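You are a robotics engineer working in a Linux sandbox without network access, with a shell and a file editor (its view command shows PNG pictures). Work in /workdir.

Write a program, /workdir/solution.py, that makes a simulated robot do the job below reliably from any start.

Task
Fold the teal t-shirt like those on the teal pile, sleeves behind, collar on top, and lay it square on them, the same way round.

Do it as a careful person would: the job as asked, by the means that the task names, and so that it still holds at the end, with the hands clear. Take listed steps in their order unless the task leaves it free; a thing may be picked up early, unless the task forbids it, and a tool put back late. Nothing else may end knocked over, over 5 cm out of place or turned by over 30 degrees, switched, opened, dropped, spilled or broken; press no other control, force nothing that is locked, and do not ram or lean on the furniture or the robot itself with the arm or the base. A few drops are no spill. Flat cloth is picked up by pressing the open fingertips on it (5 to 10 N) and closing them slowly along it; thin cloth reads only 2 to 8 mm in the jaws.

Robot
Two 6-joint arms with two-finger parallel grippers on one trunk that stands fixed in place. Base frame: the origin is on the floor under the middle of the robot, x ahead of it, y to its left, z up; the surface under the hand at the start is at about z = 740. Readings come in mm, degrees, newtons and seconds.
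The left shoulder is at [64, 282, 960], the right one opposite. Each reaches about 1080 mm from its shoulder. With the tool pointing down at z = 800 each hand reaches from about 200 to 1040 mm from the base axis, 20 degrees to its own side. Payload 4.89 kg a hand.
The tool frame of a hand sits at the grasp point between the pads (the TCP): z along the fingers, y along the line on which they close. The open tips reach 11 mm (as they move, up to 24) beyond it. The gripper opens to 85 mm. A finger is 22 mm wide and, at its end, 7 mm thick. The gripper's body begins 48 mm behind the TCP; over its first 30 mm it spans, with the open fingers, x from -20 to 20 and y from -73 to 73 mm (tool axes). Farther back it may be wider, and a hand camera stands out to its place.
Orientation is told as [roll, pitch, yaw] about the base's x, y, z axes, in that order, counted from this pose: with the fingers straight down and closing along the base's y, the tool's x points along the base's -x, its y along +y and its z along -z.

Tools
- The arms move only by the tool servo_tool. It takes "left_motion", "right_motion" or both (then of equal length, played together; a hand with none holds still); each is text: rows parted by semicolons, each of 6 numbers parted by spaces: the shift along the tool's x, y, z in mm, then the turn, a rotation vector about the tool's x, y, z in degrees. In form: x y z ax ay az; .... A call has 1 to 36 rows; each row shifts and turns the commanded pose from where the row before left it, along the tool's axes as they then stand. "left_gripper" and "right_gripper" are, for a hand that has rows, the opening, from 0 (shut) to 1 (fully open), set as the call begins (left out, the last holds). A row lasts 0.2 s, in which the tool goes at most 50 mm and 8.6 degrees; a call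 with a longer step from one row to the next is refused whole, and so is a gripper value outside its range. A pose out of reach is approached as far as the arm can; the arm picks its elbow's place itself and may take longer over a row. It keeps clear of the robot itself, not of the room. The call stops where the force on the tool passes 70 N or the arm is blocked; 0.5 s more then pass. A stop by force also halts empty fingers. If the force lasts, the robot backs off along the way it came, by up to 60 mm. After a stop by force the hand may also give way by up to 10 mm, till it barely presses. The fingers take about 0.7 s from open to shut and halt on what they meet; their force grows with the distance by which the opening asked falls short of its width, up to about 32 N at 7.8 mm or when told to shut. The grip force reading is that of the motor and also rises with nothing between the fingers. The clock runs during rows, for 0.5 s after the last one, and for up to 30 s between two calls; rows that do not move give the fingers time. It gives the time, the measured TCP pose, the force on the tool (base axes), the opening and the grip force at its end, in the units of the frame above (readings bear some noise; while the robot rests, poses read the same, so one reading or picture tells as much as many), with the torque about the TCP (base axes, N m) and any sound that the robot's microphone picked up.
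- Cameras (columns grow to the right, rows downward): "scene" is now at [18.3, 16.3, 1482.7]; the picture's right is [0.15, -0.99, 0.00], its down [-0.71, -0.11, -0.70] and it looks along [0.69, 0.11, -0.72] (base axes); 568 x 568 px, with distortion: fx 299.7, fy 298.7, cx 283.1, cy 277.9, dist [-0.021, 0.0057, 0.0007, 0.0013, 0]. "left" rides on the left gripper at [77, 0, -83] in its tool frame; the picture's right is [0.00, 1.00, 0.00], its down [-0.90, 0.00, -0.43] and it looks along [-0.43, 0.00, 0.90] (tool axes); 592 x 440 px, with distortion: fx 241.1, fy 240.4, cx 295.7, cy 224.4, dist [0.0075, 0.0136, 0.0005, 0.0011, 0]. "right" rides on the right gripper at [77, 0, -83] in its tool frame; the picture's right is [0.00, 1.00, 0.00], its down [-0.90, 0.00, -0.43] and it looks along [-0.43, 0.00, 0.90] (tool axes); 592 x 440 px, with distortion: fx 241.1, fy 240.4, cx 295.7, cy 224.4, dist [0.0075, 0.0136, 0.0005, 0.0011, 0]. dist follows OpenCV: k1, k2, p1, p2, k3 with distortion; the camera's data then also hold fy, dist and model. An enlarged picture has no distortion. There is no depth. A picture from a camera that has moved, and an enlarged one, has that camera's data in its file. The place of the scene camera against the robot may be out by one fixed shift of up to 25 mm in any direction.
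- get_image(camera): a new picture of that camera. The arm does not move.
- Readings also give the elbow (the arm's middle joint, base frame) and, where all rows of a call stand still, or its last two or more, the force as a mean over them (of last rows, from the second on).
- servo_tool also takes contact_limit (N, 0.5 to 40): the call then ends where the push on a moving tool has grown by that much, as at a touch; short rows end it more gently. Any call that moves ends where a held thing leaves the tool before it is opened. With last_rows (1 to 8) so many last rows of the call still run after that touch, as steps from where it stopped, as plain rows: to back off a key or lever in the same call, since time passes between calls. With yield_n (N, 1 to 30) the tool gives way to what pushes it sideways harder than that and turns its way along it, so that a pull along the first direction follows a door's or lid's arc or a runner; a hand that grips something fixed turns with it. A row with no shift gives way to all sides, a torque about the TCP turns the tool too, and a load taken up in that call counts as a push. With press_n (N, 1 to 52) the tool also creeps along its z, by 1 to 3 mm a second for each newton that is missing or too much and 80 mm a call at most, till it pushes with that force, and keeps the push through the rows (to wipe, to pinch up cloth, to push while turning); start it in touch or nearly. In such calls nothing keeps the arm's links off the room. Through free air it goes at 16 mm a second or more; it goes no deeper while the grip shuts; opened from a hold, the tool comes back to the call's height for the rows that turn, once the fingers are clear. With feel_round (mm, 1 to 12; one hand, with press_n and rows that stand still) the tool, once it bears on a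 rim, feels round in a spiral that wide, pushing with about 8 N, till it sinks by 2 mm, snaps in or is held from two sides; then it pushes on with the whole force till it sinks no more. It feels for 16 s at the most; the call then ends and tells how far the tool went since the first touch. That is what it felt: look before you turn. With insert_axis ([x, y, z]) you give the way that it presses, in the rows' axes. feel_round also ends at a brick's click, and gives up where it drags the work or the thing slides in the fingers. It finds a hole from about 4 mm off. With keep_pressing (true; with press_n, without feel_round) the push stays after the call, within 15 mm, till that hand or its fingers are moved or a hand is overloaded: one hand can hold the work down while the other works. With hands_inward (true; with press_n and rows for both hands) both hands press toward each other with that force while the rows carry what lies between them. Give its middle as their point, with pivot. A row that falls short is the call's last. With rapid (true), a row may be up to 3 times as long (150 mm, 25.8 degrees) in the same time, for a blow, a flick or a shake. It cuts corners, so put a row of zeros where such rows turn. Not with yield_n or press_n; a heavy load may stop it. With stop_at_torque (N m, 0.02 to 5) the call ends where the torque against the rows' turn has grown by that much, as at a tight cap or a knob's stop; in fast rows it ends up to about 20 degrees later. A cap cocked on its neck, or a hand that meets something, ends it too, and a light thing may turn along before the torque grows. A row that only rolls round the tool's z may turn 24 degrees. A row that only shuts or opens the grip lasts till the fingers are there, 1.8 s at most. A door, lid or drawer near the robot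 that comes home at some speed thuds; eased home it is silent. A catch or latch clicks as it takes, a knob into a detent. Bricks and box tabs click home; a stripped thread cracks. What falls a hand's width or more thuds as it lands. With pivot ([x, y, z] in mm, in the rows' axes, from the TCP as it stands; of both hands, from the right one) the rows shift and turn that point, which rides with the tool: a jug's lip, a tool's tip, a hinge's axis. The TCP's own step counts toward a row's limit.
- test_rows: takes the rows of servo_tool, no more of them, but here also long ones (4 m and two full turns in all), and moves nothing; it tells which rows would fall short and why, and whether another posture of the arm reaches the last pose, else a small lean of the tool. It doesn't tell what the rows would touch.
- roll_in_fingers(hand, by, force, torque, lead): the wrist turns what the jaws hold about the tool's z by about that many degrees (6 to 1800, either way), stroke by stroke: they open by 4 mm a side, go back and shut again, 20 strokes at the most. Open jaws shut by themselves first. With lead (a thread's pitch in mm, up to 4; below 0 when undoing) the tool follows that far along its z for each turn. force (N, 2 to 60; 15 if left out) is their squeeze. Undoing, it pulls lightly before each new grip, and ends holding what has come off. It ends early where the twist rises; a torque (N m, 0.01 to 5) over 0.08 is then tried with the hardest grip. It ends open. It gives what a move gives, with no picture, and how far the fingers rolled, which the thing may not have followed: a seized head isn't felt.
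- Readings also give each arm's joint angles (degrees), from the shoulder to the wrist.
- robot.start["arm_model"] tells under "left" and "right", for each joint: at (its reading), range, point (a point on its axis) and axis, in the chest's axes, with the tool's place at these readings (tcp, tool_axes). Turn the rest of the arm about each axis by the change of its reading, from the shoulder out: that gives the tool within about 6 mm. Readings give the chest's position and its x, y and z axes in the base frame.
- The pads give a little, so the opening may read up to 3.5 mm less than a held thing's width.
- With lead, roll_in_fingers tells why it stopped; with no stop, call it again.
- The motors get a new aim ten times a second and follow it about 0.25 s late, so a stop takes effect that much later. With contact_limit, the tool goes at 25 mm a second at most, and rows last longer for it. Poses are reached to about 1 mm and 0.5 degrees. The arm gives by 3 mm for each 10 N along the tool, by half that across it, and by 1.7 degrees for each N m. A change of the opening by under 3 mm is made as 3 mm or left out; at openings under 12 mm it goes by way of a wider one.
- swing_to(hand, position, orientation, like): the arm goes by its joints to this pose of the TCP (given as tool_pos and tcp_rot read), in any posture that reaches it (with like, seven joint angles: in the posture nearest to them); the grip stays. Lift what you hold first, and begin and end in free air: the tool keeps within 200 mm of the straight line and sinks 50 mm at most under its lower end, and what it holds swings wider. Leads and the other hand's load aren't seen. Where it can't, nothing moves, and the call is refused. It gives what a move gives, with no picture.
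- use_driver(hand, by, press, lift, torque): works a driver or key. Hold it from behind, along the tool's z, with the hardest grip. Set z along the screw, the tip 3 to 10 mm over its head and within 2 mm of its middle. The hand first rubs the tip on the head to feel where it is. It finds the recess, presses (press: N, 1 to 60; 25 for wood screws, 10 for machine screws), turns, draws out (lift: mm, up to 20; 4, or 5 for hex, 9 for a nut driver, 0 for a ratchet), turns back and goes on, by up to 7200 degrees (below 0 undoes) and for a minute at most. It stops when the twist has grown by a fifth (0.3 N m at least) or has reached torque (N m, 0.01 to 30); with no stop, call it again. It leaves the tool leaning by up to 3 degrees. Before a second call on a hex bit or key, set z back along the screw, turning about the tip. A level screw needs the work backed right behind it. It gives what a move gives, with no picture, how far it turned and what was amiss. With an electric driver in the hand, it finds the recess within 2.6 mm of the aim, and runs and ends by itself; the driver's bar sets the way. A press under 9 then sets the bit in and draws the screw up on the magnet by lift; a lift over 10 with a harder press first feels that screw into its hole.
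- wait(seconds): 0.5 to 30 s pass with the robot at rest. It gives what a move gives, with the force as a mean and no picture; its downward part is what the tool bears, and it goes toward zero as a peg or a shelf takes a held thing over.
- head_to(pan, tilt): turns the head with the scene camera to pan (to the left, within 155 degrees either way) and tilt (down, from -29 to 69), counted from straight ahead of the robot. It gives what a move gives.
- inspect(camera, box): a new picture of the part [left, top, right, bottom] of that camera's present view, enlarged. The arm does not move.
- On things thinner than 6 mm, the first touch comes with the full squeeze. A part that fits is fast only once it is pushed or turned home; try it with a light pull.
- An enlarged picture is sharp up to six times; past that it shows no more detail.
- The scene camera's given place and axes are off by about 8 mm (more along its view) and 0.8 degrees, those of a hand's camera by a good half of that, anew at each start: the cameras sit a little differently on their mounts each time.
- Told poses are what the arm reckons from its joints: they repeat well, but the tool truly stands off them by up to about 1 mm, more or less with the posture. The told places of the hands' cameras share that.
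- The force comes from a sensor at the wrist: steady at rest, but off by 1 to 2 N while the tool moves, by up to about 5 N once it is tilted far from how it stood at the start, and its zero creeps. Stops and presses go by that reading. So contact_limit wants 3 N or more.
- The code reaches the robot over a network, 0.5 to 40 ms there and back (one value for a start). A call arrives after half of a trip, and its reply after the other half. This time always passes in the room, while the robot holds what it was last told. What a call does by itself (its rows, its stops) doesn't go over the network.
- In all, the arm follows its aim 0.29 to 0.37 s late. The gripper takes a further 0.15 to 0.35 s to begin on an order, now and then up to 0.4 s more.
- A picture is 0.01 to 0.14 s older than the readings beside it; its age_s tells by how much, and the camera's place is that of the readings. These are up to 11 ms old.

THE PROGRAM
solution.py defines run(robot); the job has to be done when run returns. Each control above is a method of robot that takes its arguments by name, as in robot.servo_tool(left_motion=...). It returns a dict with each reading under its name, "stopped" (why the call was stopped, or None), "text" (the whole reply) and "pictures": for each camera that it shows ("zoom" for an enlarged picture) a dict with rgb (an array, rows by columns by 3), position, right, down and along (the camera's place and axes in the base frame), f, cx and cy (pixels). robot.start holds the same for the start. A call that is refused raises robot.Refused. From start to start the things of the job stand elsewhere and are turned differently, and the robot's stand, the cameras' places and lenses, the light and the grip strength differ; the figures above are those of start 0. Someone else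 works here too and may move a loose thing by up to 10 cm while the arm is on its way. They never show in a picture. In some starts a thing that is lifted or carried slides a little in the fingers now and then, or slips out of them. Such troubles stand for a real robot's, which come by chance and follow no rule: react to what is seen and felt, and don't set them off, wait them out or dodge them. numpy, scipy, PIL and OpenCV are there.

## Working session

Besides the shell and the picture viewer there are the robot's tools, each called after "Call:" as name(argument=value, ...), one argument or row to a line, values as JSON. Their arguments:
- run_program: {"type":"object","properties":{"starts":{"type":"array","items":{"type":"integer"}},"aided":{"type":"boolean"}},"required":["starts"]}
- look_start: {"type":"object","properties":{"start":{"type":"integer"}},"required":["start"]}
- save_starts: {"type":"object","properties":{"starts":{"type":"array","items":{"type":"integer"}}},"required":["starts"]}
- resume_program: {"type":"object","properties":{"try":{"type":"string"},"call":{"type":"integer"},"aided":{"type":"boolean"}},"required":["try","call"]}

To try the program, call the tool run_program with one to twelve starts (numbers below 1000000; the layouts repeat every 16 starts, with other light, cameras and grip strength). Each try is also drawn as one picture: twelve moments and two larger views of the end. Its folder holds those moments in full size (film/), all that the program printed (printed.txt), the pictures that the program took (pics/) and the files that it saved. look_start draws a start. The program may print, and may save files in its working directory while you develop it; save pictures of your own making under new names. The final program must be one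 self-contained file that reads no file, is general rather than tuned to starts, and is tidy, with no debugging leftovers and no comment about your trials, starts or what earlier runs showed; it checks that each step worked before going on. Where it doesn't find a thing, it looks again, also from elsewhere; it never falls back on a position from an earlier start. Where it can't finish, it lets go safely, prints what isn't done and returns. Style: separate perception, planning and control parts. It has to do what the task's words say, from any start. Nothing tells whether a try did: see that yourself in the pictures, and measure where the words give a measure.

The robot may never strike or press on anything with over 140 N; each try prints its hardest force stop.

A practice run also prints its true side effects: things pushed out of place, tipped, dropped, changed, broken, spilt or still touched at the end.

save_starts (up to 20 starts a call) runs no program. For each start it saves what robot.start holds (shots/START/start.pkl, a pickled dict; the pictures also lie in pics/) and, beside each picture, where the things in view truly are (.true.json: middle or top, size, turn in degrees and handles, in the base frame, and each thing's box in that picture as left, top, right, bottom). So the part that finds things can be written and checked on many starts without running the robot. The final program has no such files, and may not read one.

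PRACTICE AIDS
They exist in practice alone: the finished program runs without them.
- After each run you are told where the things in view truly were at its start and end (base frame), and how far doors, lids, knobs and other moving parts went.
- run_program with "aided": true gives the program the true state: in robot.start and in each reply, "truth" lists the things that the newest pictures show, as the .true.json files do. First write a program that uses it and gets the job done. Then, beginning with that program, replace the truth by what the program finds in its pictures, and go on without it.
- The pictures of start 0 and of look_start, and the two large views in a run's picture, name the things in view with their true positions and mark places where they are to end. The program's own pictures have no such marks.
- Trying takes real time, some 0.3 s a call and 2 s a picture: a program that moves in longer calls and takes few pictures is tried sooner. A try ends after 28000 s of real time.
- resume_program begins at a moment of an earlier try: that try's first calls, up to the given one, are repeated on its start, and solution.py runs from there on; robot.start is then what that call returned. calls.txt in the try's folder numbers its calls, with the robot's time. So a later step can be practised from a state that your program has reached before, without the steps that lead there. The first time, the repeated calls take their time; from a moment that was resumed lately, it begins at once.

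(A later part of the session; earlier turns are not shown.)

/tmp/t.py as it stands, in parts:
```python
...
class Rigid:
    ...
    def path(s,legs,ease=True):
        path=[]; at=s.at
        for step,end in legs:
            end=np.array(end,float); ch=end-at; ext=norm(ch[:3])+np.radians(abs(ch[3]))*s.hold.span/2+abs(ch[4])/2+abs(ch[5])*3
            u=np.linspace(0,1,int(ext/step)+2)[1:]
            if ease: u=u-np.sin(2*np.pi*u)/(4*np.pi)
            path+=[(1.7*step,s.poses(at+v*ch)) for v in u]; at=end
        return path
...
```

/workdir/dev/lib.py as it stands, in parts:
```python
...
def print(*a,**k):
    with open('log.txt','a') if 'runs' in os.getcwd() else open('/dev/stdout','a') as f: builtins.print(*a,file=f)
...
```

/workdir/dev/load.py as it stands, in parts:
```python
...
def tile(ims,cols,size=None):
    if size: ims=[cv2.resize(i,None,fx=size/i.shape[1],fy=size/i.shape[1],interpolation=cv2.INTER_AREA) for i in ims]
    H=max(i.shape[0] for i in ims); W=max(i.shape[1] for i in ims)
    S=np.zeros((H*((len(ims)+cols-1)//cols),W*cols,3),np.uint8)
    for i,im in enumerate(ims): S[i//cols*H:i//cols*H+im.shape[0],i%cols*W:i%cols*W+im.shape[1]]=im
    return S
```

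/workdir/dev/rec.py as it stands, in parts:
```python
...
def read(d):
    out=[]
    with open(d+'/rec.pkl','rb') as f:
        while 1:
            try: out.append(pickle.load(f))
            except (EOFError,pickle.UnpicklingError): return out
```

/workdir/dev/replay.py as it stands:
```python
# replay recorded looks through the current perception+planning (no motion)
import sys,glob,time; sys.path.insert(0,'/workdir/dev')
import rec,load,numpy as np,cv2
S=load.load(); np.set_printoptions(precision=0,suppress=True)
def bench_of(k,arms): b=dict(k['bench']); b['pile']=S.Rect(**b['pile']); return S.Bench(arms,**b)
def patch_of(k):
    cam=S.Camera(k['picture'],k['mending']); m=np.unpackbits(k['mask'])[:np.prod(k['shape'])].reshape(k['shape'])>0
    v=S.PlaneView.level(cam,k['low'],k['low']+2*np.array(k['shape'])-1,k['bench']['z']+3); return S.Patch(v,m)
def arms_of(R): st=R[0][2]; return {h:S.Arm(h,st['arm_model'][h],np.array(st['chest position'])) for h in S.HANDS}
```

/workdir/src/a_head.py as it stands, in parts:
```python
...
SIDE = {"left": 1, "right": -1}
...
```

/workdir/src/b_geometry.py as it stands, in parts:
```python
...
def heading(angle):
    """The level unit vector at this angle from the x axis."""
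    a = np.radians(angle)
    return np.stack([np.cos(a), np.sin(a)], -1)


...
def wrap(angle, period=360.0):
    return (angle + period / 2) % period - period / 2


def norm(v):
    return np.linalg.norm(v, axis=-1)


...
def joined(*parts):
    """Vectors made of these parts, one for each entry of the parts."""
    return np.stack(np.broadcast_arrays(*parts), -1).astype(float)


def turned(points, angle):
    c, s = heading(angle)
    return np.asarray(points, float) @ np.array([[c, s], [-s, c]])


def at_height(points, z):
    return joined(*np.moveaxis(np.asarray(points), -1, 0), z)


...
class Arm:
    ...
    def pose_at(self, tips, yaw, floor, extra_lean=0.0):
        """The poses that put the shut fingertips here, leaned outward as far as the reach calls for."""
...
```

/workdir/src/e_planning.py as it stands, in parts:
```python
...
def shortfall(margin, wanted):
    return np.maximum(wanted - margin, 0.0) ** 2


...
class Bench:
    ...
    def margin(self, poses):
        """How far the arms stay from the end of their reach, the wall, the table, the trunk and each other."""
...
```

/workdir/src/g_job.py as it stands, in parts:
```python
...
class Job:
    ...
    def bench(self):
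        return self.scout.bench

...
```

View /tmp/o.png

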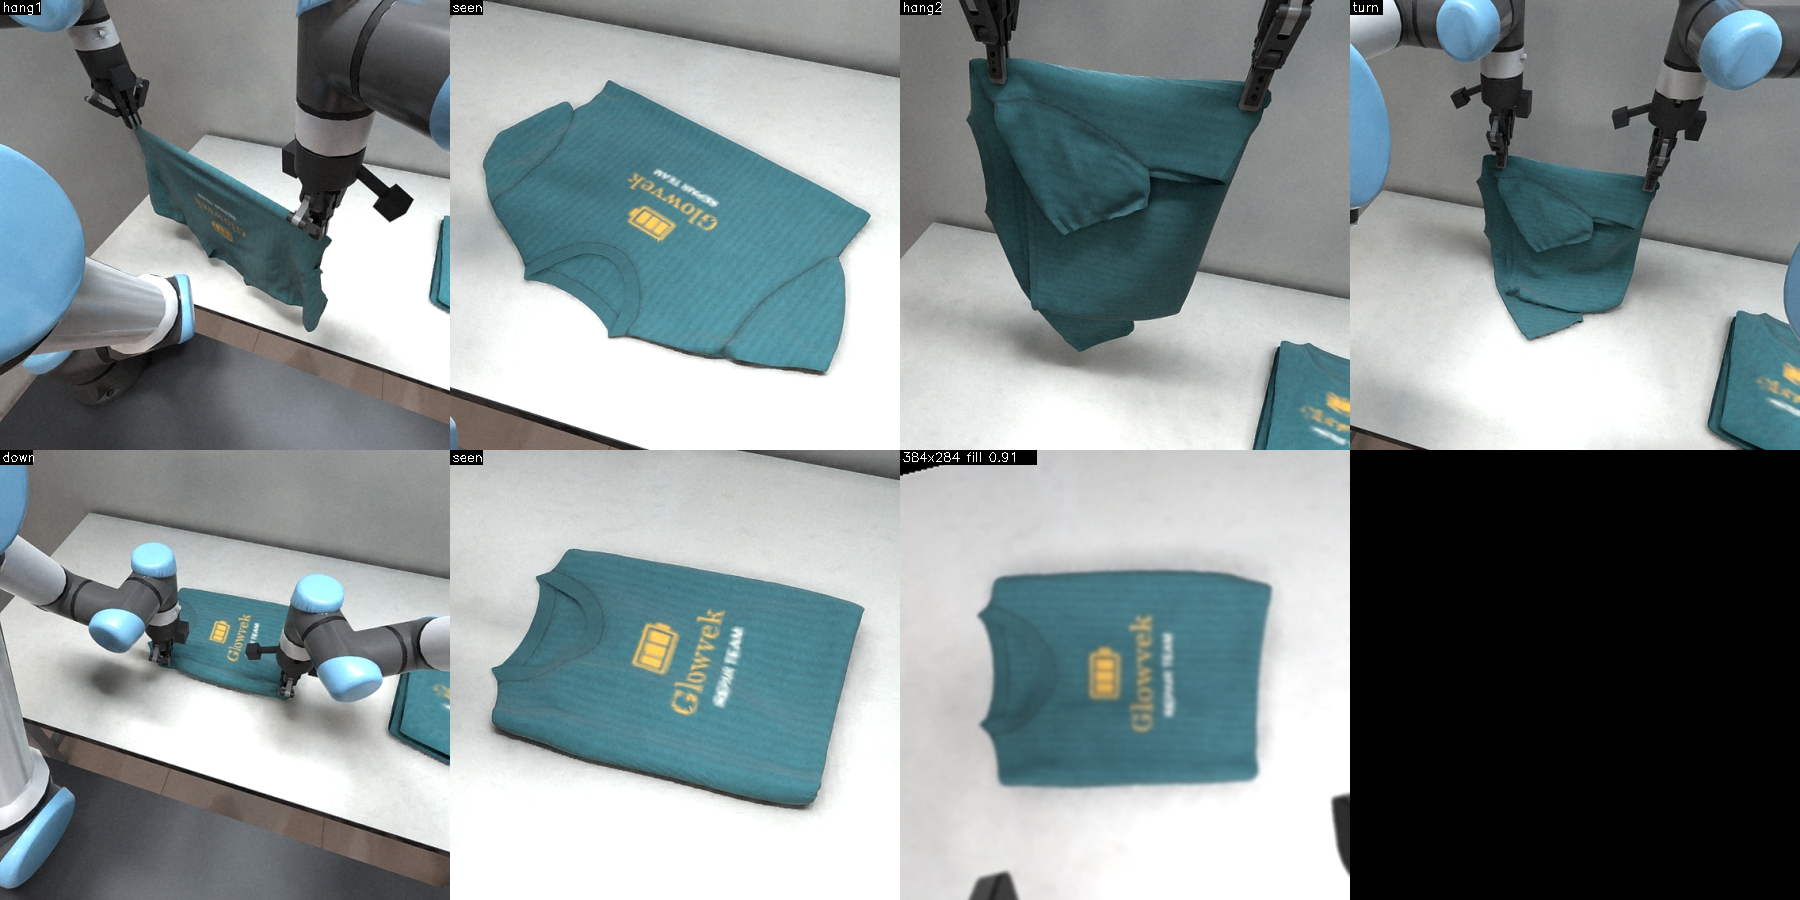

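```bash
cd /workdir; cp -r src src_strip_backup
cat > /tmp/reach.py <<'EOF'
import sys; sys.path.insert(0,'dev')
from replay import *
R=rec.read('runs/010_start39'); arms=arms_of(R); k=[k for n,k,_ in R if n=='note:seen'][0]; bench=bench_of(k,arms); bench.high[0]=1300
a=arms['left']; print(a.upper,a.fore,a.wrist,a.tool,a.inset,a.root)
top=778
L=np.array([[x,y] for x in (-24,-12,0,12,24) for y in range(-48,49,12)],float)
def best(c,line,h,tw,span=300):
    P={}
    for hand,t,ax in zip(S.HANDS,tw,(0,1)):
        p=c+S.SIDE[hand]*span/2*S.heading(line); tip=np.tile(np.append(p,top+h),(len(L),1))
        q=arms[hand].pose_at(tip,S.wrap(line+t-90)+np.zeros(len(L)),top,L); P[hand]=q[:,None] if ax==0 else q[None]
    m=bench.margin(P); cost=5*S.shortfall(m,20)+0.5*((L**2).sum(1)[:,None]+(L**2).sum(1)[None]); i,j=np.unravel_index(cost.argmin(),cost.shape)
    return m[i,j],L[i],L[j],P['left'][i,0,4:],P['right'][0,j,4:]
for C,ang in (((560,-350),0),((700,-300),0),((700,-200),0),((780,-150),0),((700,-250),-20),((680,-250),20),((450,-100),0)):
  for line in (ang,ang+180):
    print(C,ang,'left far' if line==ang else 'left near')
    for v,h in ((70,505),(0,420),(-150,290),(146,16)):
        c=np.array(C)+S.turned([-24,v],ang); r=max((best(c,line,h,tw)+(tw,) for tw in ((90,90),(90,-90),(-90,90),(-90,-90))),key=lambda r:r[0])
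        print('   ',v,h,'m %.0f'%r[0],*r[1:])
EOF
OMP_NUM_THREADS=1 python3 /tmp/reach.py
```

```text
425.04228904513394 391.9867430381045 100.00114636577484 242.02002245730725 134.03145999999998 [ 60. 420. 960.]
(560, -350) 0 left far
    70 505 m 37 [0. 0.] [0. 0.] [ 40. -34.] [0. 0.] (90, 90)
    0 420 m 37 [0. 0.] [0. 0.] [ 40. -38.] [0. 0.] (90, 90)
    -150 290 m -30 [  0. -12.] [0. 0.] [ 38. -56.] [0. 0.] (90, 90)
    146 16 m 37 [0. 0.] [0. 0.] [ 1. -1.] [0. 0.] (90, 90)
(560, -350) 0 left near
    70 505 m 30 [-12. -12.] [12.  0.] [  1. -31.] [16.  0.] (-90, 90)
    0 420 m 21 [-12. -12.] [0. 0.] [  0. -31.] [0. 0.] (90, 90)
    -150 290 m 31 [-12. -12.] [12.  0.] [  5. -45.] [12.  0.] (90, 90)
    146 16 m 63 [0. 0.] [0. 0.] [0. 0.] [0. 0.] (90, 90)
(700, -300) 0 left far
    70 505 m 44 [  0. -12.] [0. 0.] [ 59. -50.] [0. 0.] (90, 90)
    0 420 m 22 [  0. -12.] [0. 0.] [ 53. -50.] [0. 0.] (90, 90)
    -150 290 m -62 [  0. -24.] [0. 0.] [ 43. -63.] [0. 0.] (90, 90)
    146 16 m 34 [0. 0.] [0. 0.] [16. -9.] [0. 0.] (90, 90)
(700, -300) 0 left near
    70 505 m 38 [  0. -12.] [ 0. 12.] [ 20. -31.] [26. 14.] (90, 90)
    0 420 m 28 [0. 0.] [0. 0.] [ 18. -20.] [13. -0.] (90, 90)
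    -150 290 m 17 [  0. -12.] [12.  0.] [ 23. -44.] [12.  0.] (90, 90)
    146 16 m 64 [0. 0.] [0. 0.] [0. 0.] [0. 0.] (90, 90)
(700, -200) 0 left far
    70 505 m 28 [-12. -12.] [ 0. 12.] [ 36. -37.] [ 0. 12.] (90, -90)
    0 420 m 40 [  0. -12.] [0. 0.] [ 45. -39.] [0. 0.] (90, 90)
    -150 290 m 11 [ 12. -12.] [0. 0.] [ 58. -48.] [0. 0.] (90, 90)
    146 16 m 37 [0. 0.] [0. 0.] [ 5. -2.] [0. 0.] (90, 90)
(700, -200) 0 left near
    70 505 m 27 [  0. -12.] [ 0. 12.] [ 12. -22.] [30. 18.] (90, 90)
    0 420 m 27 [0. 0.] [0. 0.] [ 9. -9.] [16.  2.] (-90, 90)
    -150 290 m 30 [-12. -12.] [0. 0.] [  1. -28.] [0. 0.] (90, 90)
    146 16 m 64 [0. 0.] [0. 0.] [0. 0.] [0. 0.] (90, 90)
(780, -150) 0 left far
    70 505 m 23 [-12. -12.] [0. 0.] [ 48. -37.] [4. 2.] (90, 90)
    0 420 m 28 [-12. -12.] [ 0. 12.] [ 47. -41.] [ 0. 12.] (90, -90)
    -150 290 m -30 [  0. -12.] [0. 0.] [ 48. -44.] [0. 0.] (90, 90)
    146 16 m 17 [0. 0.] [0. 0.] [15. -5.] [0. 0.] (90, 90)
(780, -150) 0 left near
    70 505 m 21 [0. 0.] [ 0. 24.] [ 16. -10.] [46. 35.] (90, 90)
    0 420 m 25 [  0. -12.] [ 0. 12.] [ 12. -21.] [31. 17.] (-90, 90)
    -150 290 m 37 [  0. -12.] [0. 0.] [ 15. -27.] [12. -0.] (90, 90)
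    146 16 m 18 [0. 0.] [0. 0.] [0. 0.] [14.  5.] (90, 90)
(700, -250) -20 left far
    70 505 m 20 [-12. -24.] [12.  0.] [ 47. -61.] [12.  0.] (90, 90)
    0 420 m 27 [-12. -24.] [0. 0.] [ 41. -62.] [0. 0.] (90, 90)
    -150 290 m -30 [  0. -12.] [0. 0.] [ 42. -52.] [0. 0.] (90, 90)
    146 16 m 26 [-12. -12.] [ 0. 12.] [ 12. -25.] [ 0. 12.] (90, 90)
(700, -250) -20 left near
    70 505 m 37 [0. 0.] [0. 0.] [ 15. -11.] [28.  2.] (-90, 90)
    0 420 m 37 [0. 0.] [0. 0.] [ 9. -8.] [12. -0.] (90, 90)
    -150 290 m 32 [  0. -12.] [0. 0.] [  9. -23.] [0. 0.] (90, 90)
    146 16 m 62 [0. 0.] [0. 0.] [0. 0.] [0. 0.] (90, 90)
(680, -250) 20 left far
    70 505 m 37 [0. 0.] [0. 0.] [ 40. -23.] [0. 0.] (90, 90)
    0 420 m 37 [0. 0.] [0. 0.] [ 41. -26.] [0. 0.] (90, 90)
    -150 290 m -4 [ 12. -12.] [0. 0.] [ 58. -47.] [0. 0.] (90, 90)
    146 16 m 68 [0. 0.] [0. 0.] [0. 0.] [0. 0.] (90, 90)
(680, -250) 20 left near
    70 505 m 23 [  0. -12.] [ 0. 12.] [ 18. -31.] [22. 16.] (-90, 90)
    0 420 m 27 [-12. -12.] [ 0. 12.] [  6. -32.] [11. 13.] (-90, 90)
    -150 290 m 29 [  0. -12.] [12.  0.] [ 28. -48.] [13. -0.] (90, 90)
    146 16 m 18 [0. 0.] [0. 0.] [0. 0.] [0. 0.] (90, 90)
(450, -100) 0 left far
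    70 505 m 37 [0. 0.] [0. 0.] [ 9. -5.] [0. 0.] (90, 90)
    0 420 m 37 [0. 0.] [0. 0.] [ 5. -3.] [0. 0.] (90, 90)
    -150 290 m 37 [0. 0.] [0. 0.] [ 8. -7.] [0. 0.] (90, 90)
    146 16 m 20 [0. 0.] [-12.   0.] [0. 0.] [-12.   0.] (90, 90)
(450, -100) 0 left near
    70 505 m 37 [0. 0.] [0. 0.] [0. 0.] [5. 2.] (90, 90)
    0 420 m 60 [0. 0.] [0. 0.] [0. 0.] [0. 0.] (90, 90)
    -150 290 m 26 [0. 0.] [0. 0.] [0. 0.] [0. 0.] (90, 90)
    146 16 m 31 [0. 0.] [0. 0.] [0. 0.] [0. 0.] (90, 90)
```

```bash
cd /workdir; cat > /tmp/reach.py <<'EOF'
import sys; sys.path.insert(0,'dev')
from replay import *
R=rec.read('runs/010_start39'); arms=arms_of(R); k=[k for n,k,_ in R if n=='note:seen'][0]; bench=bench_of(k,arms); bench.high[0]=1300
top=778
L=np.vstack([[0,0],14*S.heading(np.arange(0,360,60)),28*S.heading(np.arange(30,360,60))])
xs=np.arange(450,861,100); ys=np.arange(-600,1,50)
X,Y=np.meshgrid(xs,ys,indexing='ij'); C=S.joined(X,Y)
def best(c,line,h,tw,span=300):
    P={}
    for hand,t,ax in zip(S.HANDS,tw,(0,1)):
        p=c+S.SIDE[hand]*span/2*S.heading(line); tip=S.at_height(p,top+h)[:,:,None]+np.zeros((len(L),3))
        q=arms[hand].pose_at(tip,S.wrap(line+t-90)+np.zeros(tip.shape[:-1]),top,L); P[hand]=q[:,:,:,None] if ax==0 else q[:,:,None]
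    return bench.margin(P).max((-1,-2))
for ang in (-20,0,20):
  print('angle',ang,' cols y',ys)
  for line in (ang,ang+180):
    M=[]
    for tw in ((90,90),(90,-90),(-90,90),(-90,-90)):
        M.append(np.min([best(C+S.turned([-24,v],ang),line,h,tw) for v,h in ((70,505),(-40,400),(-150,290),(0,150),(146,16))],axis=0))
    M=np.array(M); print(' left far' if line==ang else ' left near')
    for i,x in enumerate(xs): print('  ',x,' '.join('%4.0f/%d'%(max(M[:,i,j].max(),-99),M[:,i,j].argmax()) for j in range(len(ys))))
EOF
time OMP_NUM_THREADS=1 python3 /tmp/reach.py
```

```text
angle -20  cols y [-600 -550 -500 -450 -400 -350 -300 -250 -200 -150 -100  -50    0]
 left far
   450  -99/0  -99/2  -99/0  -53/2   -8/0   38/0   56/0   59/0   59/0   62/3   55/0   65/3   67/3
   550  -99/0  -99/0  -99/0  -96/0  -52/0  -30/0   34/0   53/0   38/0   43/0   46/0   41/1   51/0
   650  -99/2  -99/0  -99/2  -99/2  -99/0  -62/0  -30/0   20/0   35/0   18/0    6/0   20/0   35/0
   750  -99/0  -99/0  -99/0  -99/0  -99/0  -99/0  -82/0  -44/0   -7/0   19/0   18/0   10/0   -4/0
   850  -99/0  -99/0  -99/2  -99/0  -99/0  -99/0  -99/0  -99/0  -78/2  -44/0  -30/0   -5/2   -4/0
 left near
   450  -42/0  -42/0  -30/0  -12/0   13/0   16/0   14/0   16/0   28/3   50/3   67/3   74/0   68/1
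   550  -40/0   -0/0   23/0   30/2   48/0   50/0   55/0   63/1   65/0   89/3   98/3  100/3   93/2
   650  -69/0  -30/0   25/0   45/2   60/2   64/1   73/1   85/3   89/3   91/3   93/2   91/2   86/2
   750  -99/0  -58/0  -30/0   32/0   73/2   74/2   74/3   76/2   79/3   83/3   82/3   76/2   66/2
   850  -99/0  -99/0  -59/0  -30/0   27/0   65/2   67/2   68/2   65/2   56/0   42/0   26/1    3/0
angle 0  cols y [-600 -550 -500 -450 -400 -350 -300 -250 -200 -150 -100  -50    0]
 left far
   450  -99/0  -99/0  -92/0  -47/0   -2/0   42/0   86/2   80/2   83/0   72/0   76/0   78/0   77/1
   550  -99/2  -99/0  -99/0  -95/0  -53/0  -30/0   31/0   72/0   93/3   91/0   91/0   91/0   91/0
   650  -99/0  -99/0  -99/0  -99/0  -99/0  -69/0  -30/0    9/0   46/0   78/2   90/0   86/0   90/0
   750  -99/0  -99/0  -99/0  -99/0  -99/0  -99/0  -96/0  -60/0  -30/0    9/0   42/0   67/0   72/1
   850  -99/0  -99/0  -99/0  -99/0  -99/0  -99/0  -99/0  -99/0  -99/0  -68/2  -38/0  -30/0   19/2
 left near
   450  -94/0  -45/0   -4/0    3/0   19/0   29/0   44/0   36/0   48/0   50/0   69/0   84/0   76/0
   550  -99/0  -69/0  -30/0   17/0   50/0   56/0   58/0   57/0   71/0   85/0   88/0   91/3   89/3
   650  -99/0  -99/0  -53/0   -6/0   40/0   62/0   68/0   70/2   79/0   78/0   85/3   89/3   86/3
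   750  -99/0  -99/0  -92/0  -47/0   -2/0   42/0   69/0   64/2   66/1   67/1   73/3   71/3   63/3
   850  -99/0  -99/0  -99/0  -95/0  -53/0  -30/0   31/0   52/1   49/1   52/1   49/1   29/2   13/0
angle 20  cols y [-600 -550 -500 -450 -400 -350 -300 -250 -200 -150 -100  -50    0]
 left far
   450  -99/2  -99/2  -66/0  -30/0   22/0   65/0   76/2   76/3   76/0   68/0   50/1   53/1   67/1
   550  -99/0  -99/0  -99/0  -75/0  -34/0    7/0   47/2   82/0  100/0   96/0   94/0   93/0   92/1
   650  -99/0  -99/0  -99/0  -99/0  -95/2  -56/0  -30/0   17/0   53/0   84/0   96/0   96/0   96/0
   750  -99/0  -99/0  -99/0  -99/2  -99/0  -99/0  -90/0  -56/2  -30/0    9/0   39/2   65/0   88/0
   850  -99/0  -99/0  -99/0  -99/2  -99/0  -99/2  -99/0  -99/0  -99/0  -72/0  -44/0  -30/0    7/2
 left near
   450  -99/0  -99/2  -59/0  -30/0   22/0   22/0   43/0   51/0   59/0   60/0   62/0   64/0   65/0
   550  -99/0  -99/0  -88/2  -40/0    7/0   36/0   55/0   61/0   70/0   65/0   55/0   52/0   51/0
   650  -99/0  -99/0  -99/0  -77/2  -31/2   14/0   49/0   49/0   50/0   35/0   39/2   33/2   19/0
   750  -99/0  -99/0  -99/0  -99/0  -77/0  -33/0   10/2   24/0   28/2   18/2   -1/0    7/0   14/2
   850  -99/0  -99/2  -99/0  -99/0  -99/0  -87/0  -46/0  -13/0  -11/0    4/2  -15/2  -11/0  -17/2
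real	0m18.103s
user	0m15.142s
sys	0m2.433s
```

```bash
cd /workdir; sed -i 's/for tw in ((90,90),(90,-90),(-90,90),(-90,-90)):/for tw in ((90,90),) if line==ang else ((-90,-90),):/; s/((70,505),(-40,400),(-150,290),(0,150),(146,16))/((51,545),(-60,400),(-169,290),(-20,150),(127,16))/' /tmp/reach.py; OMP_NUM_THREADS=1 python3 /tmp/reach.py | sed 's#/0##g'; python3 - <<'EOF'
import sys; sys.path.insert(0,'dev')
import rec,glob,numpy as np
for d in sorted(glob.glob('runs/00[2-8]_*')+glob.glob('runs/010_*')):
    try: r=rec.read(d)
    except Exception as e: continue
    last=None; out=[]
    for i,(n,k,x) in enumerate(r):
        t=x.get('truth') if isinstance(x,dict) else None
        if t:
            c=[np.array(o['centre']) for o in t if o['name'].startswith('folded')]
            if len(c)==2:
                if last is not None and max(np.linalg.norm(a-b) for a,b in zip(c,last))>12: out.append((i,np.round(c[0]-last[0]).tolist()[:2]))
                last=c
    if out: print(d,out[:6])
EOF
```

```text
angle -20  cols y [-600 -550 -500 -450 -400 -350 -300 -250 -200 -150 -100  -50    0]
 left far
   450  -99  -99  -99  -67  -30   24   54   54   59   56   54   45   36
   550  -99  -99  -99  -99  -65  -30   23   58   47   32   34   44   40
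   650  -99  -99  -99  -99  -99  -73  -32    9   31   34   20   10   19
   750  -99  -99  -99  -99  -99  -99  -92  -53  -30   19   20   17    3
   850  -99  -99  -99  -99  -99  -99  -99  -99  -86  -51  -30   -0   -6
 left near
   450  -43  -53  -36  -24    4   -2  -10  -10   12   42   66   46   52
   550  -56  -30   14   28   34   30   38   47   57   74   96  100   96
   650  -84  -36   11   43   50   56   60   73   87   90   93   94   88
   750  -99  -72  -30   19   65   66   68   72   78   83   85   80   72
   850  -99  -99  -71  -30   16   58   66   70   68   64   50   36   17
angle 0  cols y [-600 -550 -500 -450 -400 -350 -300 -250 -200 -150 -100  -50    0]
 left far
   450  -99  -99  -99  -64  -30   25   71   76   75   75   76   75   74
   550  -99  -99  -99  -99  -69  -30   15   56   91   91   91   91   91
   650  -99  -99  -99  -99  -99  -84  -45   -6   32   67   90   84   83
   750  -99  -99  -99  -99  -99  -99  -99  -73  -38   -3   30   60   76
   850  -99  -99  -99  -99  -99  -99  -99  -99  -99  -80  -49  -30    8
 left near
   450  -99  -64  -30    3   15   13   12   15    5    9   30   53   68
   550  -99  -87  -39    8   43   44   46   52   43   51   59   84   91
   650  -99  -99  -71  -30   23   52   60   65   66   72   82   84   88
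   750  -99  -99  -99  -64  -30   25   65   62   62   68   76   76   69
   850  -99  -99  -99  -99  -69  -30   15   53   54   50   45   28   10
angle 20  cols y [-600 -550 -500 -450 -400 -350 -300 -250 -200 -150 -100  -50    0]
 left far
   450  -99  -99  -84  -40    3   46   72   72   80   80   59   44   51
   550  -99  -99  -99  -93  -52  -30   29   67   97   96   96   93   91
   650  -99  -99  -99  -99  -99  -74  -37   -0   35   66   96   96   96
   750  -99  -99  -99  -99  -99  -99  -99  -72  -39   -7   23   52   79
   850  -99  -99  -99  -99  -99  -99  -99  -99  -99  -88  -60  -33  -15
 left near
   450  -99  -99  -78  -30   13   25   28   19   27   35   40   42   51
   550  -99  -99  -99  -59  -30   22   25   42   44   43   46   45   49
   650  -99  -99  -99  -96  -50   -5   31   33   35   33   37   20   16
   750  -99  -99  -99  -99  -95  -52  -30   21   19    1    3   16   18
   850  -99  -99  -99  -99  -99  -99  -65  -30   -4    6  -17  -14  -15
runs/007_start0 [(4, [3.0, 7.0]), (13, [-3.0, -7.0]), (38, [3.0, 7.0]), (39, [6.0, -23.0]), (40, [4.0, -47.0]), (41, [-3.0, -8.0])]
runs/007_start1 [(20, [4.0, 3.0]), (27, [-4.0, -3.0]), (40, [7.0, 29.0]), (41, [-3.0, 5.0])]
runs/007_start13 [(4, [5.0, 2.0])]
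runs/007_start14 [(13, [3.0, 10.0]), (20, [-3.0, -10.0]), (38, [3.0, 10.0]), (39, [6.0, -23.0]), (40, [4.0, -49.0]), (41, [-2.0, -11.0])]
runs/007_start15 [(11, [-1.0, 1.0]), (20, [1.0, -1.0]), (40, [-15.0, 33.0])]
runs/007_start4 [(13, [3.0, 12.0])]
runs/007_start5 [(11, [6.0, 4.0])]
runs/007_start7 [(11, [5.0, 1.0])]
runs/007_start9 [(20, [3.0, 10.0])]
runs/008_start16 [(14, [3.0, 7.0]), (19, [-3.0, -7.0]), (63, [3.0, 7.0]), (73, [-3.0, -7.0]), (85, [3.0, 7.0]), (97, [-3.0, -7.0])]
runs/008_start17 [(21, [4.0, 3.0]), (25, [-4.0, -3.0]), (61, [4.0, 3.0]), (72, [-4.0, -3.0]), (100, [4.0, 3.0]), (105, [-4.0, -3.0])]
runs/008_start18 [(5, [3.0, 6.0]), (12, [-3.0, -6.0]), (14, [3.0, 6.0]), (19, [-3.0, -6.0])]
runs/008_start19 [(5, [5.0, 2.0]), (38, [-5.0, -2.0]), (52, [5.0, 2.0]), (69, [-5.0, -2.0]), (70, [5.0, 2.0])]
runs/008_start21 [(5, [6.0, 4.0]), (12, [-6.0, -4.0])]
runs/008_start23 [(11, [5.0, 1.0]), (12, [-5.0, -1.0]), (14, [5.0, 1.0]), (19, [-5.0, -1.0]), (51, [5.0, 1.0])]
runs/008_start25 [(45, [3.0, 10.0]), (62, [-3.0, -10.0]), (63, [3.0, 10.0]), (73, [-3.0, -10.0]), (101, [3.0, 10.0]), (112, [-3.0, -10.0])]
runs/008_start26 [(45, [4.0, 0.0]), (62, [-4.0, 0.0]), (70, [4.0, 0.0]), (76, [-4.0, 0.0]), (110, [4.0, 0.0]), (115, [-4.0, 0.0])]
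runs/008_start28 [(21, [4.0, 9.0]), (26, [-4.0, -9.0]), (61, [4.0, 9.0]), (96, [-4.0, -9.0]), (110, [4.0, 9.0]), (153, [-4.0, -9.0])]
runs/008_start29 [(5, [5.0, 2.0]), (12, [-5.0, -2.0]), (46, [5.0, 2.0]), (61, [-5.0, -2.0]), (62, [5.0, 2.0]), (159, [-5.0, -2.0])]
runs/008_start30 [(21, [3.0, 10.0]), (25, [-3.0, -10.0]), (50, [3.0, 10.0]), (55, [-3.0, -10.0]), (62, [3.0, 10.0]), (72, [-3.0, -10.0])]
runs/008_start31 [(21, [-1.0, 1.0]), (25, [1.0, -1.0]), (50, [-1.0, 1.0]), (55, [1.0, -1.0]), (62, [-1.0, 1.0]), (77, [1.0, -1.0])]
runs/010_start32 [(21, [3.0, 7.0]), (31, [-3.0, -7.0]), (79, [3.0, 7.0]), (163, [-3.0, -7.0]), (164, [3.0, 7.0]), (179, [-3.0, -7.0])]
runs/010_start33 [(21, [4.0, 3.0]), (25, [-4.0, -3.0]), (56, [4.0, 3.0]), (58, [-4.0, -3.0]), (70, [4.0, 3.0]), (79, [-4.0, -3.0])]
runs/010_start34 [(5, [4.0, 7.0]), (13, [-4.0, -7.0]), (14, [4.0, 7.0]), (20, [-4.0, -7.0]), (21, [4.0, 7.0]), (31, [-4.0, -7.0])]
runs/010_start35 [(5, [5.0, 2.0]), (31, [-5.0, -2.0]), (50, [5.0, 2.0]), (72, [-5.0, -2.0]), (279, [18.0, -1.0]), (467, [-12.0, 0.0])]
runs/010_start36 [(5, [3.0, 12.0]), (31, [-3.0, -12.0]), (71, [3.0, 12.0]), (149, [-3.0, -12.0]), (150, [3.0, 12.0]), (190, [-3.0, -12.0])]
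runs/010_start37 [(5, [6.0, 4.0]), (31, [-6.0, -4.0]), (50, [6.0, 4.0]), (70, [-6.0, -4.0]), (71, [6.0, 4.0]), (260, [-6.0, -4.0])]
runs/010_start38 [(5, [-1.0, 0.0]), (31, [1.0, 0.0]), (72, [-1.0, 0.0]), (113, [1.0, 0.0]), (133, [-1.0, 0.0]), (142, [1.0, 0.0])]
runs/010_start39 [(11, [5.0, 1.0]), (13, [-5.0, -1.0]), (14, [5.0, 1.0]), (31, [-5.0, -1.0]), (72, [5.0, 1.0]), (99, [-5.0, -1.0])]
runs/010_start40 [(11, [4.0, 8.0]), (13, [-4.0, -8.0]), (14, [4.0, 8.0]), (20, [-4.0, -8.0]), (21, [4.0, 8.0]), (30, [-4.0, -8.0])]
runs/010_start41 [(50, [3.0, 10.0]), (79, [-3.0, -10.0]), (100, [3.0, 10.0]), (112, [-3.0, -10.0]), (113, [3.0, 10.0]), (136, [-3.0, -10.0])]
runs/010_start42 [(50, [4.0, 0.0]), (58, [-4.0, 0.0]), (92, [4.0, 0.0]), (103, [-4.0, 0.0]), (225, [4.0, 0.0]), (232, [-4.0, 0.0])]
runs/010_start46 [(20, [3.0, 10.0]), (25, [-3.0, -10.0]), (96, [3.0, 10.0]), (104, [-3.0, -10.0]), (116, [3.0, 10.0]), (125, [-3.0, -10.0])]
```

```bash
cd /workdir; cat src/c_perception.py; cat dev/trail.py
```

```text
# ----------------------------------------------------------------------------------------
# Perception: cameras, colours, table and pile
# ----------------------------------------------------------------------------------------

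CELL = 2.0
NOMINAL_FOLDED = (365.0, 280.0)


class Camera:
    """A picture with its geometry. A mending is [base shift, mount shift, mount turn]."""

    def __init__(self, picture, mending=None):
        self.picture = picture
        self.rgb = np.ascontiguousarray(picture["rgb"])
        self.axes = np.stack([picture["right"], picture["down"], picture["along"]], 1).astype(float)
        self.position = np.array(picture["position"], float)
        if mending is not None:
            self.position += mending[:3] + self.axes @ mending[3:6]
            self.axes = self.axes @ cv2.Rodrigues(np.radians(mending[6:]))[0]
        self.focal = np.array([picture["f"], picture.get("fy", picture["f"])], float)
        self.middle = np.array([picture["cx"], picture["cy"]], float)
        self.dist = np.array(picture["dist"], float) if picture.get("dist") is not None else np.zeros(5)

    def project(self, points):
        p = (np.asarray(points, float) - self.position) @ self.axes
        depth = np.maximum(p[..., 2], 1e-3)
        x, y = np.clip(p[..., 0] / depth, -2, 2), np.clip(p[..., 1] / depth, -2, 2)
        k1, k2, p1, p2, k3 = self.dist
        r2 = x * x + y * y
        gain = 1 + r2 * (k1 + r2 * (k2 + r2 * k3))
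        bent = np.stack([x * gain + 2 * p1 * x * y + p2 * (r2 + 2 * x * x),
                         y * gain + p1 * (r2 + 2 * y * y) + 2 * p2 * x * y], -1)
        return self.middle + self.focal * bent

    def sample(self, image, points):
        """The image's values at a grid of points in the room, and which of them are in view."""
        uv = self.project(points).astype(np.float32)
        height, width = image.shape[:2]
        seen = (uv[..., 0] > 1) & (uv[..., 0] < width - 2) & (uv[..., 1] > 1) & (uv[..., 1] < height - 2)
        return cv2.remap(image, uv[..., 0], uv[..., 1], cv2.INTER_LINEAR, borderMode=cv2.BORDER_REPLICATE), seen

    def cast(self, points, z):
        """Where the lines of sight through these points meet the level plane at z."""
        d = np.asarray(points, float) - self.position
        return (self.position + d * ((z - self.position[2]) / d[..., 2:]))[..., :2]

    def box_round(self, points, border):
        uv = self.project(points)
        size = np.array(self.rgb.shape[1::-1])
        low, high = np.clip(uv.min(0) - border, 0, size - 24), np.clip(uv.max(0) + border, 24, size)
        return [int(v) for v in (*low, *high)]


def white_of(rgb):
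    """The colour of the light, from the bright and nearly grey parts of a picture."""
    c = rgb[::3, ::3].reshape(-1, 3).astype(np.float32)
    grey = c[(np.ptp(c, axis=1) < 0.16 * c.max(1)) & (c.max(1) < 253)]
    if len(grey) < 50:
        return np.ones(3, np.float32)
    white = np.median(grey[grey[:, 1] >= np.percentile(grey[:, 1], 70)], 0)
    return white / white[1]


def balanced(rgb):
    return cv2.GaussianBlur(rgb.astype(np.float32), (0, 0), 0.8) / white_of(rgb) + 3


def is_teal(colour):
    r, g, b = np.moveaxis(colour, -1, 0)
    return (g - r > 0.115 * (g + r)) & (b - g < 0.5 * (g - r)) & (b > r) & (g > 20)


def is_orange(colour):
    r, g, b = np.moveaxis(colour, -1, 0)
    return (r - b > 0.22 * (r + b)) & (g > b * 1.25) & (r > 45)


def disc(radius):
    n = 2 * int(round(radius / CELL)) + 1
    return cv2.getStructuringElement(cv2.MORPH_ELLIPSE, (n, n))


def opened(mask, radius):
    return cv2.morphologyEx(mask.astype(np.uint8), cv2.MORPH_OPEN, disc(radius)) > 0


def grown(mask, radius):
    return cv2.dilate(mask.astype(np.uint8), disc(radius)) > 0


def blobs(mask, least_area):
    """The connected parts of a mask, largest first."""
    _, label, stats, _ = cv2.connectedComponentsWithStats(mask.astype(np.uint8))
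    area = stats[1:, cv2.CC_STAT_AREA] * CELL ** 2
    return [label == i + 1 for i in np.argsort(-area) if area[i] >= least_area]


class PlaneView:
    """A picture resampled on a grid in a plane; masks are indexed [first axis, second axis]."""

    def __init__(self, camera, low, high, to_room):
        self.camera = camera
        self.low = np.array(low, float)
        spans = [np.arange(a, b, CELL) for a, b in zip(low, high)]
        self.grid = np.stack(np.meshgrid(*spans, indexing="ij"), -1)
        self.colour, self.seen = camera.sample(balanced(camera.rgb), to_room(self.grid))
        self.teal = is_teal(self.colour) & self.seen
        self.orange = is_orange(self.colour) & self.seen

    @classmethod
    def level(cls, camera, low, high, z):
        return cls(camera, low, high, lambda grid: at_height(grid, z))

    def cloth(self):
        """Teal cloth together with the print on it."""
        teal = opened(self.teal, 3)
        both = (teal | (self.orange & grown(teal, 14))).astype(np.uint8)
        both = cv2.morphologyEx(both, cv2.MORPH_CLOSE, disc(4)) > 0
        holes = ndimage.binary_fill_holes(both) & ~both
        return both | (holes & ~grown(opened(holes, 22), 22))

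    def inside(self, polygon):
        mask = np.zeros(self.seen.shape, np.uint8)
        cells = np.round((np.asarray(polygon) - self.low) / CELL * 8).astype(np.int32)
        return cv2.fillPoly(mask, [cells[:, ::-1].copy()], 1, shift=3) > 0

    def outline(self, mask):
        found, _ = cv2.findContours(mask.astype(np.uint8), cv2.RETR_EXTERNAL, cv2.CHAIN_APPROX_NONE)
        return self.low + CELL * max(found, key=len)[:, 0, ::-1]

    def value_at(self, image, points):
        cells = np.moveaxis((np.asarray(points) - self.low) / CELL, -1, 0)
        return ndimage.map_coordinates(image, cells, order=1, mode="nearest")

    def logo(self, mask):
        """The middle of the largest orange spot on this cloth, or None."""
        r, _, b = np.moveaxis(self.colour, -1, 0)
        warmth = (r - b) / (r + b)
        warmth = np.maximum(warmth - np.median(warmth[mask]), 0) * ~grown(~mask, 6)
        warmth = cv2.GaussianBlur(warmth.astype(np.float32), (0, 0), 9 / CELL)
        if warmth.max() < 0.25:
            return None
        peak = self.grid[np.unravel_index(warmth.argmax(), warmth.shape)]
        return self.grid[(warmth > 0.65 * warmth.max()) & (norm(self.grid - peak) < 45)].mean(0)

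    def way_to_collar(self, mask, logo):
        """The angle that points from the lettering to the logo above it."""
        red = self.colour[..., 0] / self.colour[..., 1]
        distance = norm(self.grid - logo)
        near = ~grown(~mask, 12) & (distance > 42) & (distance < 112)
        ink = np.maximum(red[near] - np.median(red[mask]) - 0.08, 0) + 1e-9
        return bearing(logo - np.average(self.grid[near], 0, ink))


def find_table(view, seed):
    """The table top's bounds (low, high), searched outward from a point on it."""
    shade = cv2.GaussianBlur(np.log(view.colour[..., 1]), (0, 0), 1.5)
    usable = ~grown(~view.seen, 8) & ~grown(view.cloth(), 25)
    seed = np.round((seed - view.low) / CELL).astype(int)
    bounds = [[max(s - 110, 0), s + 110] for s in seed]
    for axis in (0, 1, 0):
        step = np.abs(np.roll(shade, 4, axis) - np.roll(shade, -4, axis)) > 0.09
        low, high = bounds[1 - axis]
        band = slice(low + 15, high - 15)
        edge, valid = [m[:, band] if axis == 0 else m[band].T for m in (step & usable, usable)]
        stop = (edge.sum(1) > 0.7 * valid.sum(1)) & (valid.sum(1) > 25)
        sight = (view.seen[:, band] if axis == 0 else view.seen[band].T).mean(1)
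        stop |= sight < 0.15
        stop[[0, -1]] = True
        lines = np.flatnonzero(stop)
        bounds[axis] = [lines[lines < seed[axis]].max() - 3, lines[lines > seed[axis]].min() + 3]
    low, high = view.low + CELL * np.array(bounds).T
    return low, high


def box_shadow(camera, rect, bottom, top, z, grow=0.0):
    """The outline that a box hides on the level plane at z."""
    corners = rect.corners(grow)
    cast = camera.cast(np.vstack([at_height(corners, bottom), at_height(corners, top)]), z)
    return hull_of(cast)


def pile_shadow(camera, pile, bottom, top, z):
    """The outline that the pile hides on the level plane at z. Its rounded edges and its shoulders fall away."""
    a, b = pile.length / 2, pile.width / 2 - 2
    rim = np.array([[2 - a, b, top - 4], [a - 40, b, top - 4], [a - 12, 0.54 * b, top - 14]])
    rim = np.vstack([rim, rim * [1, -1, 1]])
    places = pile.place(rim[:, :2])
    return hull_of(camera.cast(np.vstack([at_height(places, bottom), np.c_[places, rim[:, 2]]]), z))


def fit_pile(view, outline, guess, bottom, top):
    """The pile whose shadow best follows this outline, and the share of its edge that does."""
    def gaps(p):
        hull = pile_shadow(view.camera, Rect(p[:2], *p[2:]), bottom, top, top)
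        along = np.roll(hull, -1, 0) - hull
        normal = along[:, ::-1] * [1, -1] / np.linalg.norm(along, axis=1, keepdims=True)
        edge = (outline @ normal.T - (hull * normal).sum(1)).max(1)
        return np.append(edge, np.tile(0.1 * (p[3:] - [guess.length, guess.width]), 10))

    def slopes(p):
        return np.stack([(gaps(p + d) - gaps(p - d)) / 0.4 for d in 0.2 * np.eye(5)], 1)

    p = np.array([*guess.centre, guess.angle, guess.length, guess.width])
    for scale in (10.0, 3.0):
        p = optimize.least_squares(gaps, p, slopes, loss="cauchy", f_scale=scale, max_nfev=15).x
    pile = Rect(p[:2], wrap(p[2]), *p[3:])
    rim = evenly(pile_shadow(view.camera, pile, bottom, top, top), 10)
    return pile, np.mean(np.linalg.norm(rim[:, None] - outline, axis=2).min(1) < 10)


def find_pile(view, place, bottom, top):
    """The folded shirt near a place in a view of the plane at its top: its rectangle and its fit, or None.

    The rectangle's angle points to the collar.
    """
    for mask in blobs(view.cloth(), 40000):
        near = mask & (norm(view.grid - place) < 200)
        logo = view.logo(near) if near.sum() > 5000 else None
        if logo is not None:
            angle = view.way_to_collar(mask, logo)
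            guess = Rect(logo - 6 * heading(angle), angle, *NOMINAL_FOLDED)
            outline = view.outline(mask)[::3]
            outline = outline[guess.depth(outline) > -90]
            if len(outline) > 30:
                return fit_pile(view, outline, guess, bottom, top)
    return None


def likely_piles(view):
    """Places worth a closer look: the middle of each piece of cloth, and the prints on it."""
    places = []
    for mask in blobs(view.cloth(), 40000):
        spots = blobs(grown(view.orange & mask, 30), 2500)
        for part in [*spots[:2], mask]:
            place = view.grid[part].mean(0)
            places += [place] if all(norm(place - other) > 90 for other in places) else []
    return places


def find_fingertip(camera, pose):
    """The end of the nearer shut finger as (point in the room, pixel where it shows), or None."""
    across, closing, along = axes_of(pose).T
    point = tip_of(pose)
    point += 7 * closing * np.sign(closing @ (camera.position - point))
    span = np.arange(-75, 75, 0.5)
    grid = point + span[:, None, None] * along + span[None, :, None] * across
    light, _ = camera.sample(balanced(camera.rgb)[..., 1], grid)
    light = np.maximum(light / np.percentile(light, 70), 0.36)
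    sideways = ndimage.gaussian_filter(light, (6, 2), order=(0, 1))
    endways = ndimage.gaussian_filter(light, (2, 7), order=(1, 0))
    edges = np.stack([-np.roll(sideways, (16, 22), (0, 1)), np.roll(sideways, (16, -22), (0, 1)), endways])
    score = (edges.min(0) + 0.2 * edges.sum(0))[30:-30, 30:-30]
    cell = np.add(np.unravel_index(np.argmax(score), score.shape), 30)
    return (point, camera.project(grid[tuple(cell)])) if edges[:, cell[0], cell[1]].min() > 0.012 else None


def fit_mending(sightings):
    """The scene camera's mending from (picture, point in the room, pixel) triples."""
    spread = np.array([14.0] * 3 + [7.0] * 3 + [0.7] * 3)

    def misses(mending):
        out = [mending / spread]
        for picture, point, pixel in sightings:
            camera = Camera(picture, mending)
            out.append((camera.project(point) - pixel) * np.linalg.norm(point - camera.position) / camera.focal)
        return np.concatenate(out)

    return optimize.least_squares(misses, np.zeros(9), loss="soft_l1", f_scale=2.0).x



import sys as _sys; _sys.path.insert(0,'/workdir/dev')
import rec as _rec, traceback as _tb, time as _time
LIMIT=3000
SNAPS=('down','taut')
def variant(no): pass
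def main(job,R,no): job.run()
def run(robot):
    R=_rec.Rec(robot,LIMIT); no=_rec.startno(); variant(no); job=Job(R); body=job.body; scout=job.scout; G=globals()
    def wrap_(obj,name,after=None,before=None):
        f=obj[name] if isinstance(obj,dict) else getattr(obj,name)
        def g(*a,**k):
            if before: before(*a,**k)
            r=f(*a,**k)
            if after: after(r,*a,**k)
            return r
        obj.__setitem__(name,g) if isinstance(obj,dict) else setattr(obj,name,g)
    def bench_(): return {k:(dict(v.__dict__) if k=='pile' else v) for k,v in job.bench.__dict__.items() if k!='arms'}
    def snap(tag):
        if tag not in SNAPS or job.moves[-1] not in ('first side','second side','stack','packet'): return
        pts=np.array([tip_of(body.pose(h)) for h in body.holding()] or [[600,0,740]])
        pts=np.vstack([pts,np.c_[pts[:,:2],np.full(len(pts),740.)]])
        cam=body.close_up(body.picture(),pts,95); R.note('snap',what=tag+' '+job.moves[-1],picture=cam.picture,n=R.n)
    def seen(patch,*a,**k):
        if patch: R.note('seen',picture=patch.view.camera.picture,low=patch.view.low,shape=patch.mask.shape,mask=np.packbits(patch.mask),mending=body.mending,
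               bench=bench_(),n=R.n,moves=list(job.moves),truth=R.truth,folded=list(job.folded),length=job.length)
    wrap_(scout,'shirt',seen)
    wrap_(scout,'hanging',lambda r,hold:R.note('snap',what='hang '+job.moves[-1],picture=r.view.camera.picture,n=R.n,station=hold.station,mending=body.mending))
    wrap_(scout,'check_pile',lambda r,*a,**k:_rec.log('PILE',np.round(job.bench.pile.centre),np.round([job.bench.pile.angle,job.bench.pile.length,job.bench.pile.width,job.bench.pile_top,job.bench.z],1)))
    wrap_(scout,'from_above',lambda r,*a,**k:R.note('final',picture=r.camera.picture,bench=bench_(),truth=R.truth,n=R.n))
    wrap_(job,'take',before=lambda move,poses:(_rec.log('MOVE',move),R.note('take',poses=poses,move=move)))
    wrap_(job,'recover',before=lambda *a,**k:_rec.log('TROUBLE',_sys.exc_info()[1]))
    wrap_(body,'let_go',before=lambda *a,**k:snap('down') if body.holding() else None)
    wrap_(body,'stretch',lambda r,*a,**k:snap('taut'))
    wrap_(Strip,'flaws',lambda r,*a:_rec.log('FLAWS',{k:round(float(v)) for k,v in r.items()}))
    wrap_(ShirtFit,'fold_offset',lambda r,*a:_rec.log('OFFSET %.0f'%r))
    wrap_(ShirtFit,'__init__',lambda r,s,patch,*a,**k:(_rec.log('FIT share %.2f up %d area %d %s'%(s.share,s.face_up,patch.area/1000,np.round(s.params,2).tolist())),a and R.note('fit',outline=s.place(s.points),share=s.share,up=s.face_up,params=s.params)))
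    for name in ('plan_first_fold','plan_tuck','plan_strip_lift','plan_packet','plan_edge','plan_spreading_lay','plan_showing','plan_fold_pinches','plan_push'):
        wrap_(G,name,lambda r,*a,name=name,**k:None if r else _rec.log('NONE',name))
    try: main(job,R,no)
    except _rec.TimeUp: _rec.log('TIME UP')
    except Exception: _rec.log(_tb.format_exc())
    _rec.log('MOVES',job.moves)
```

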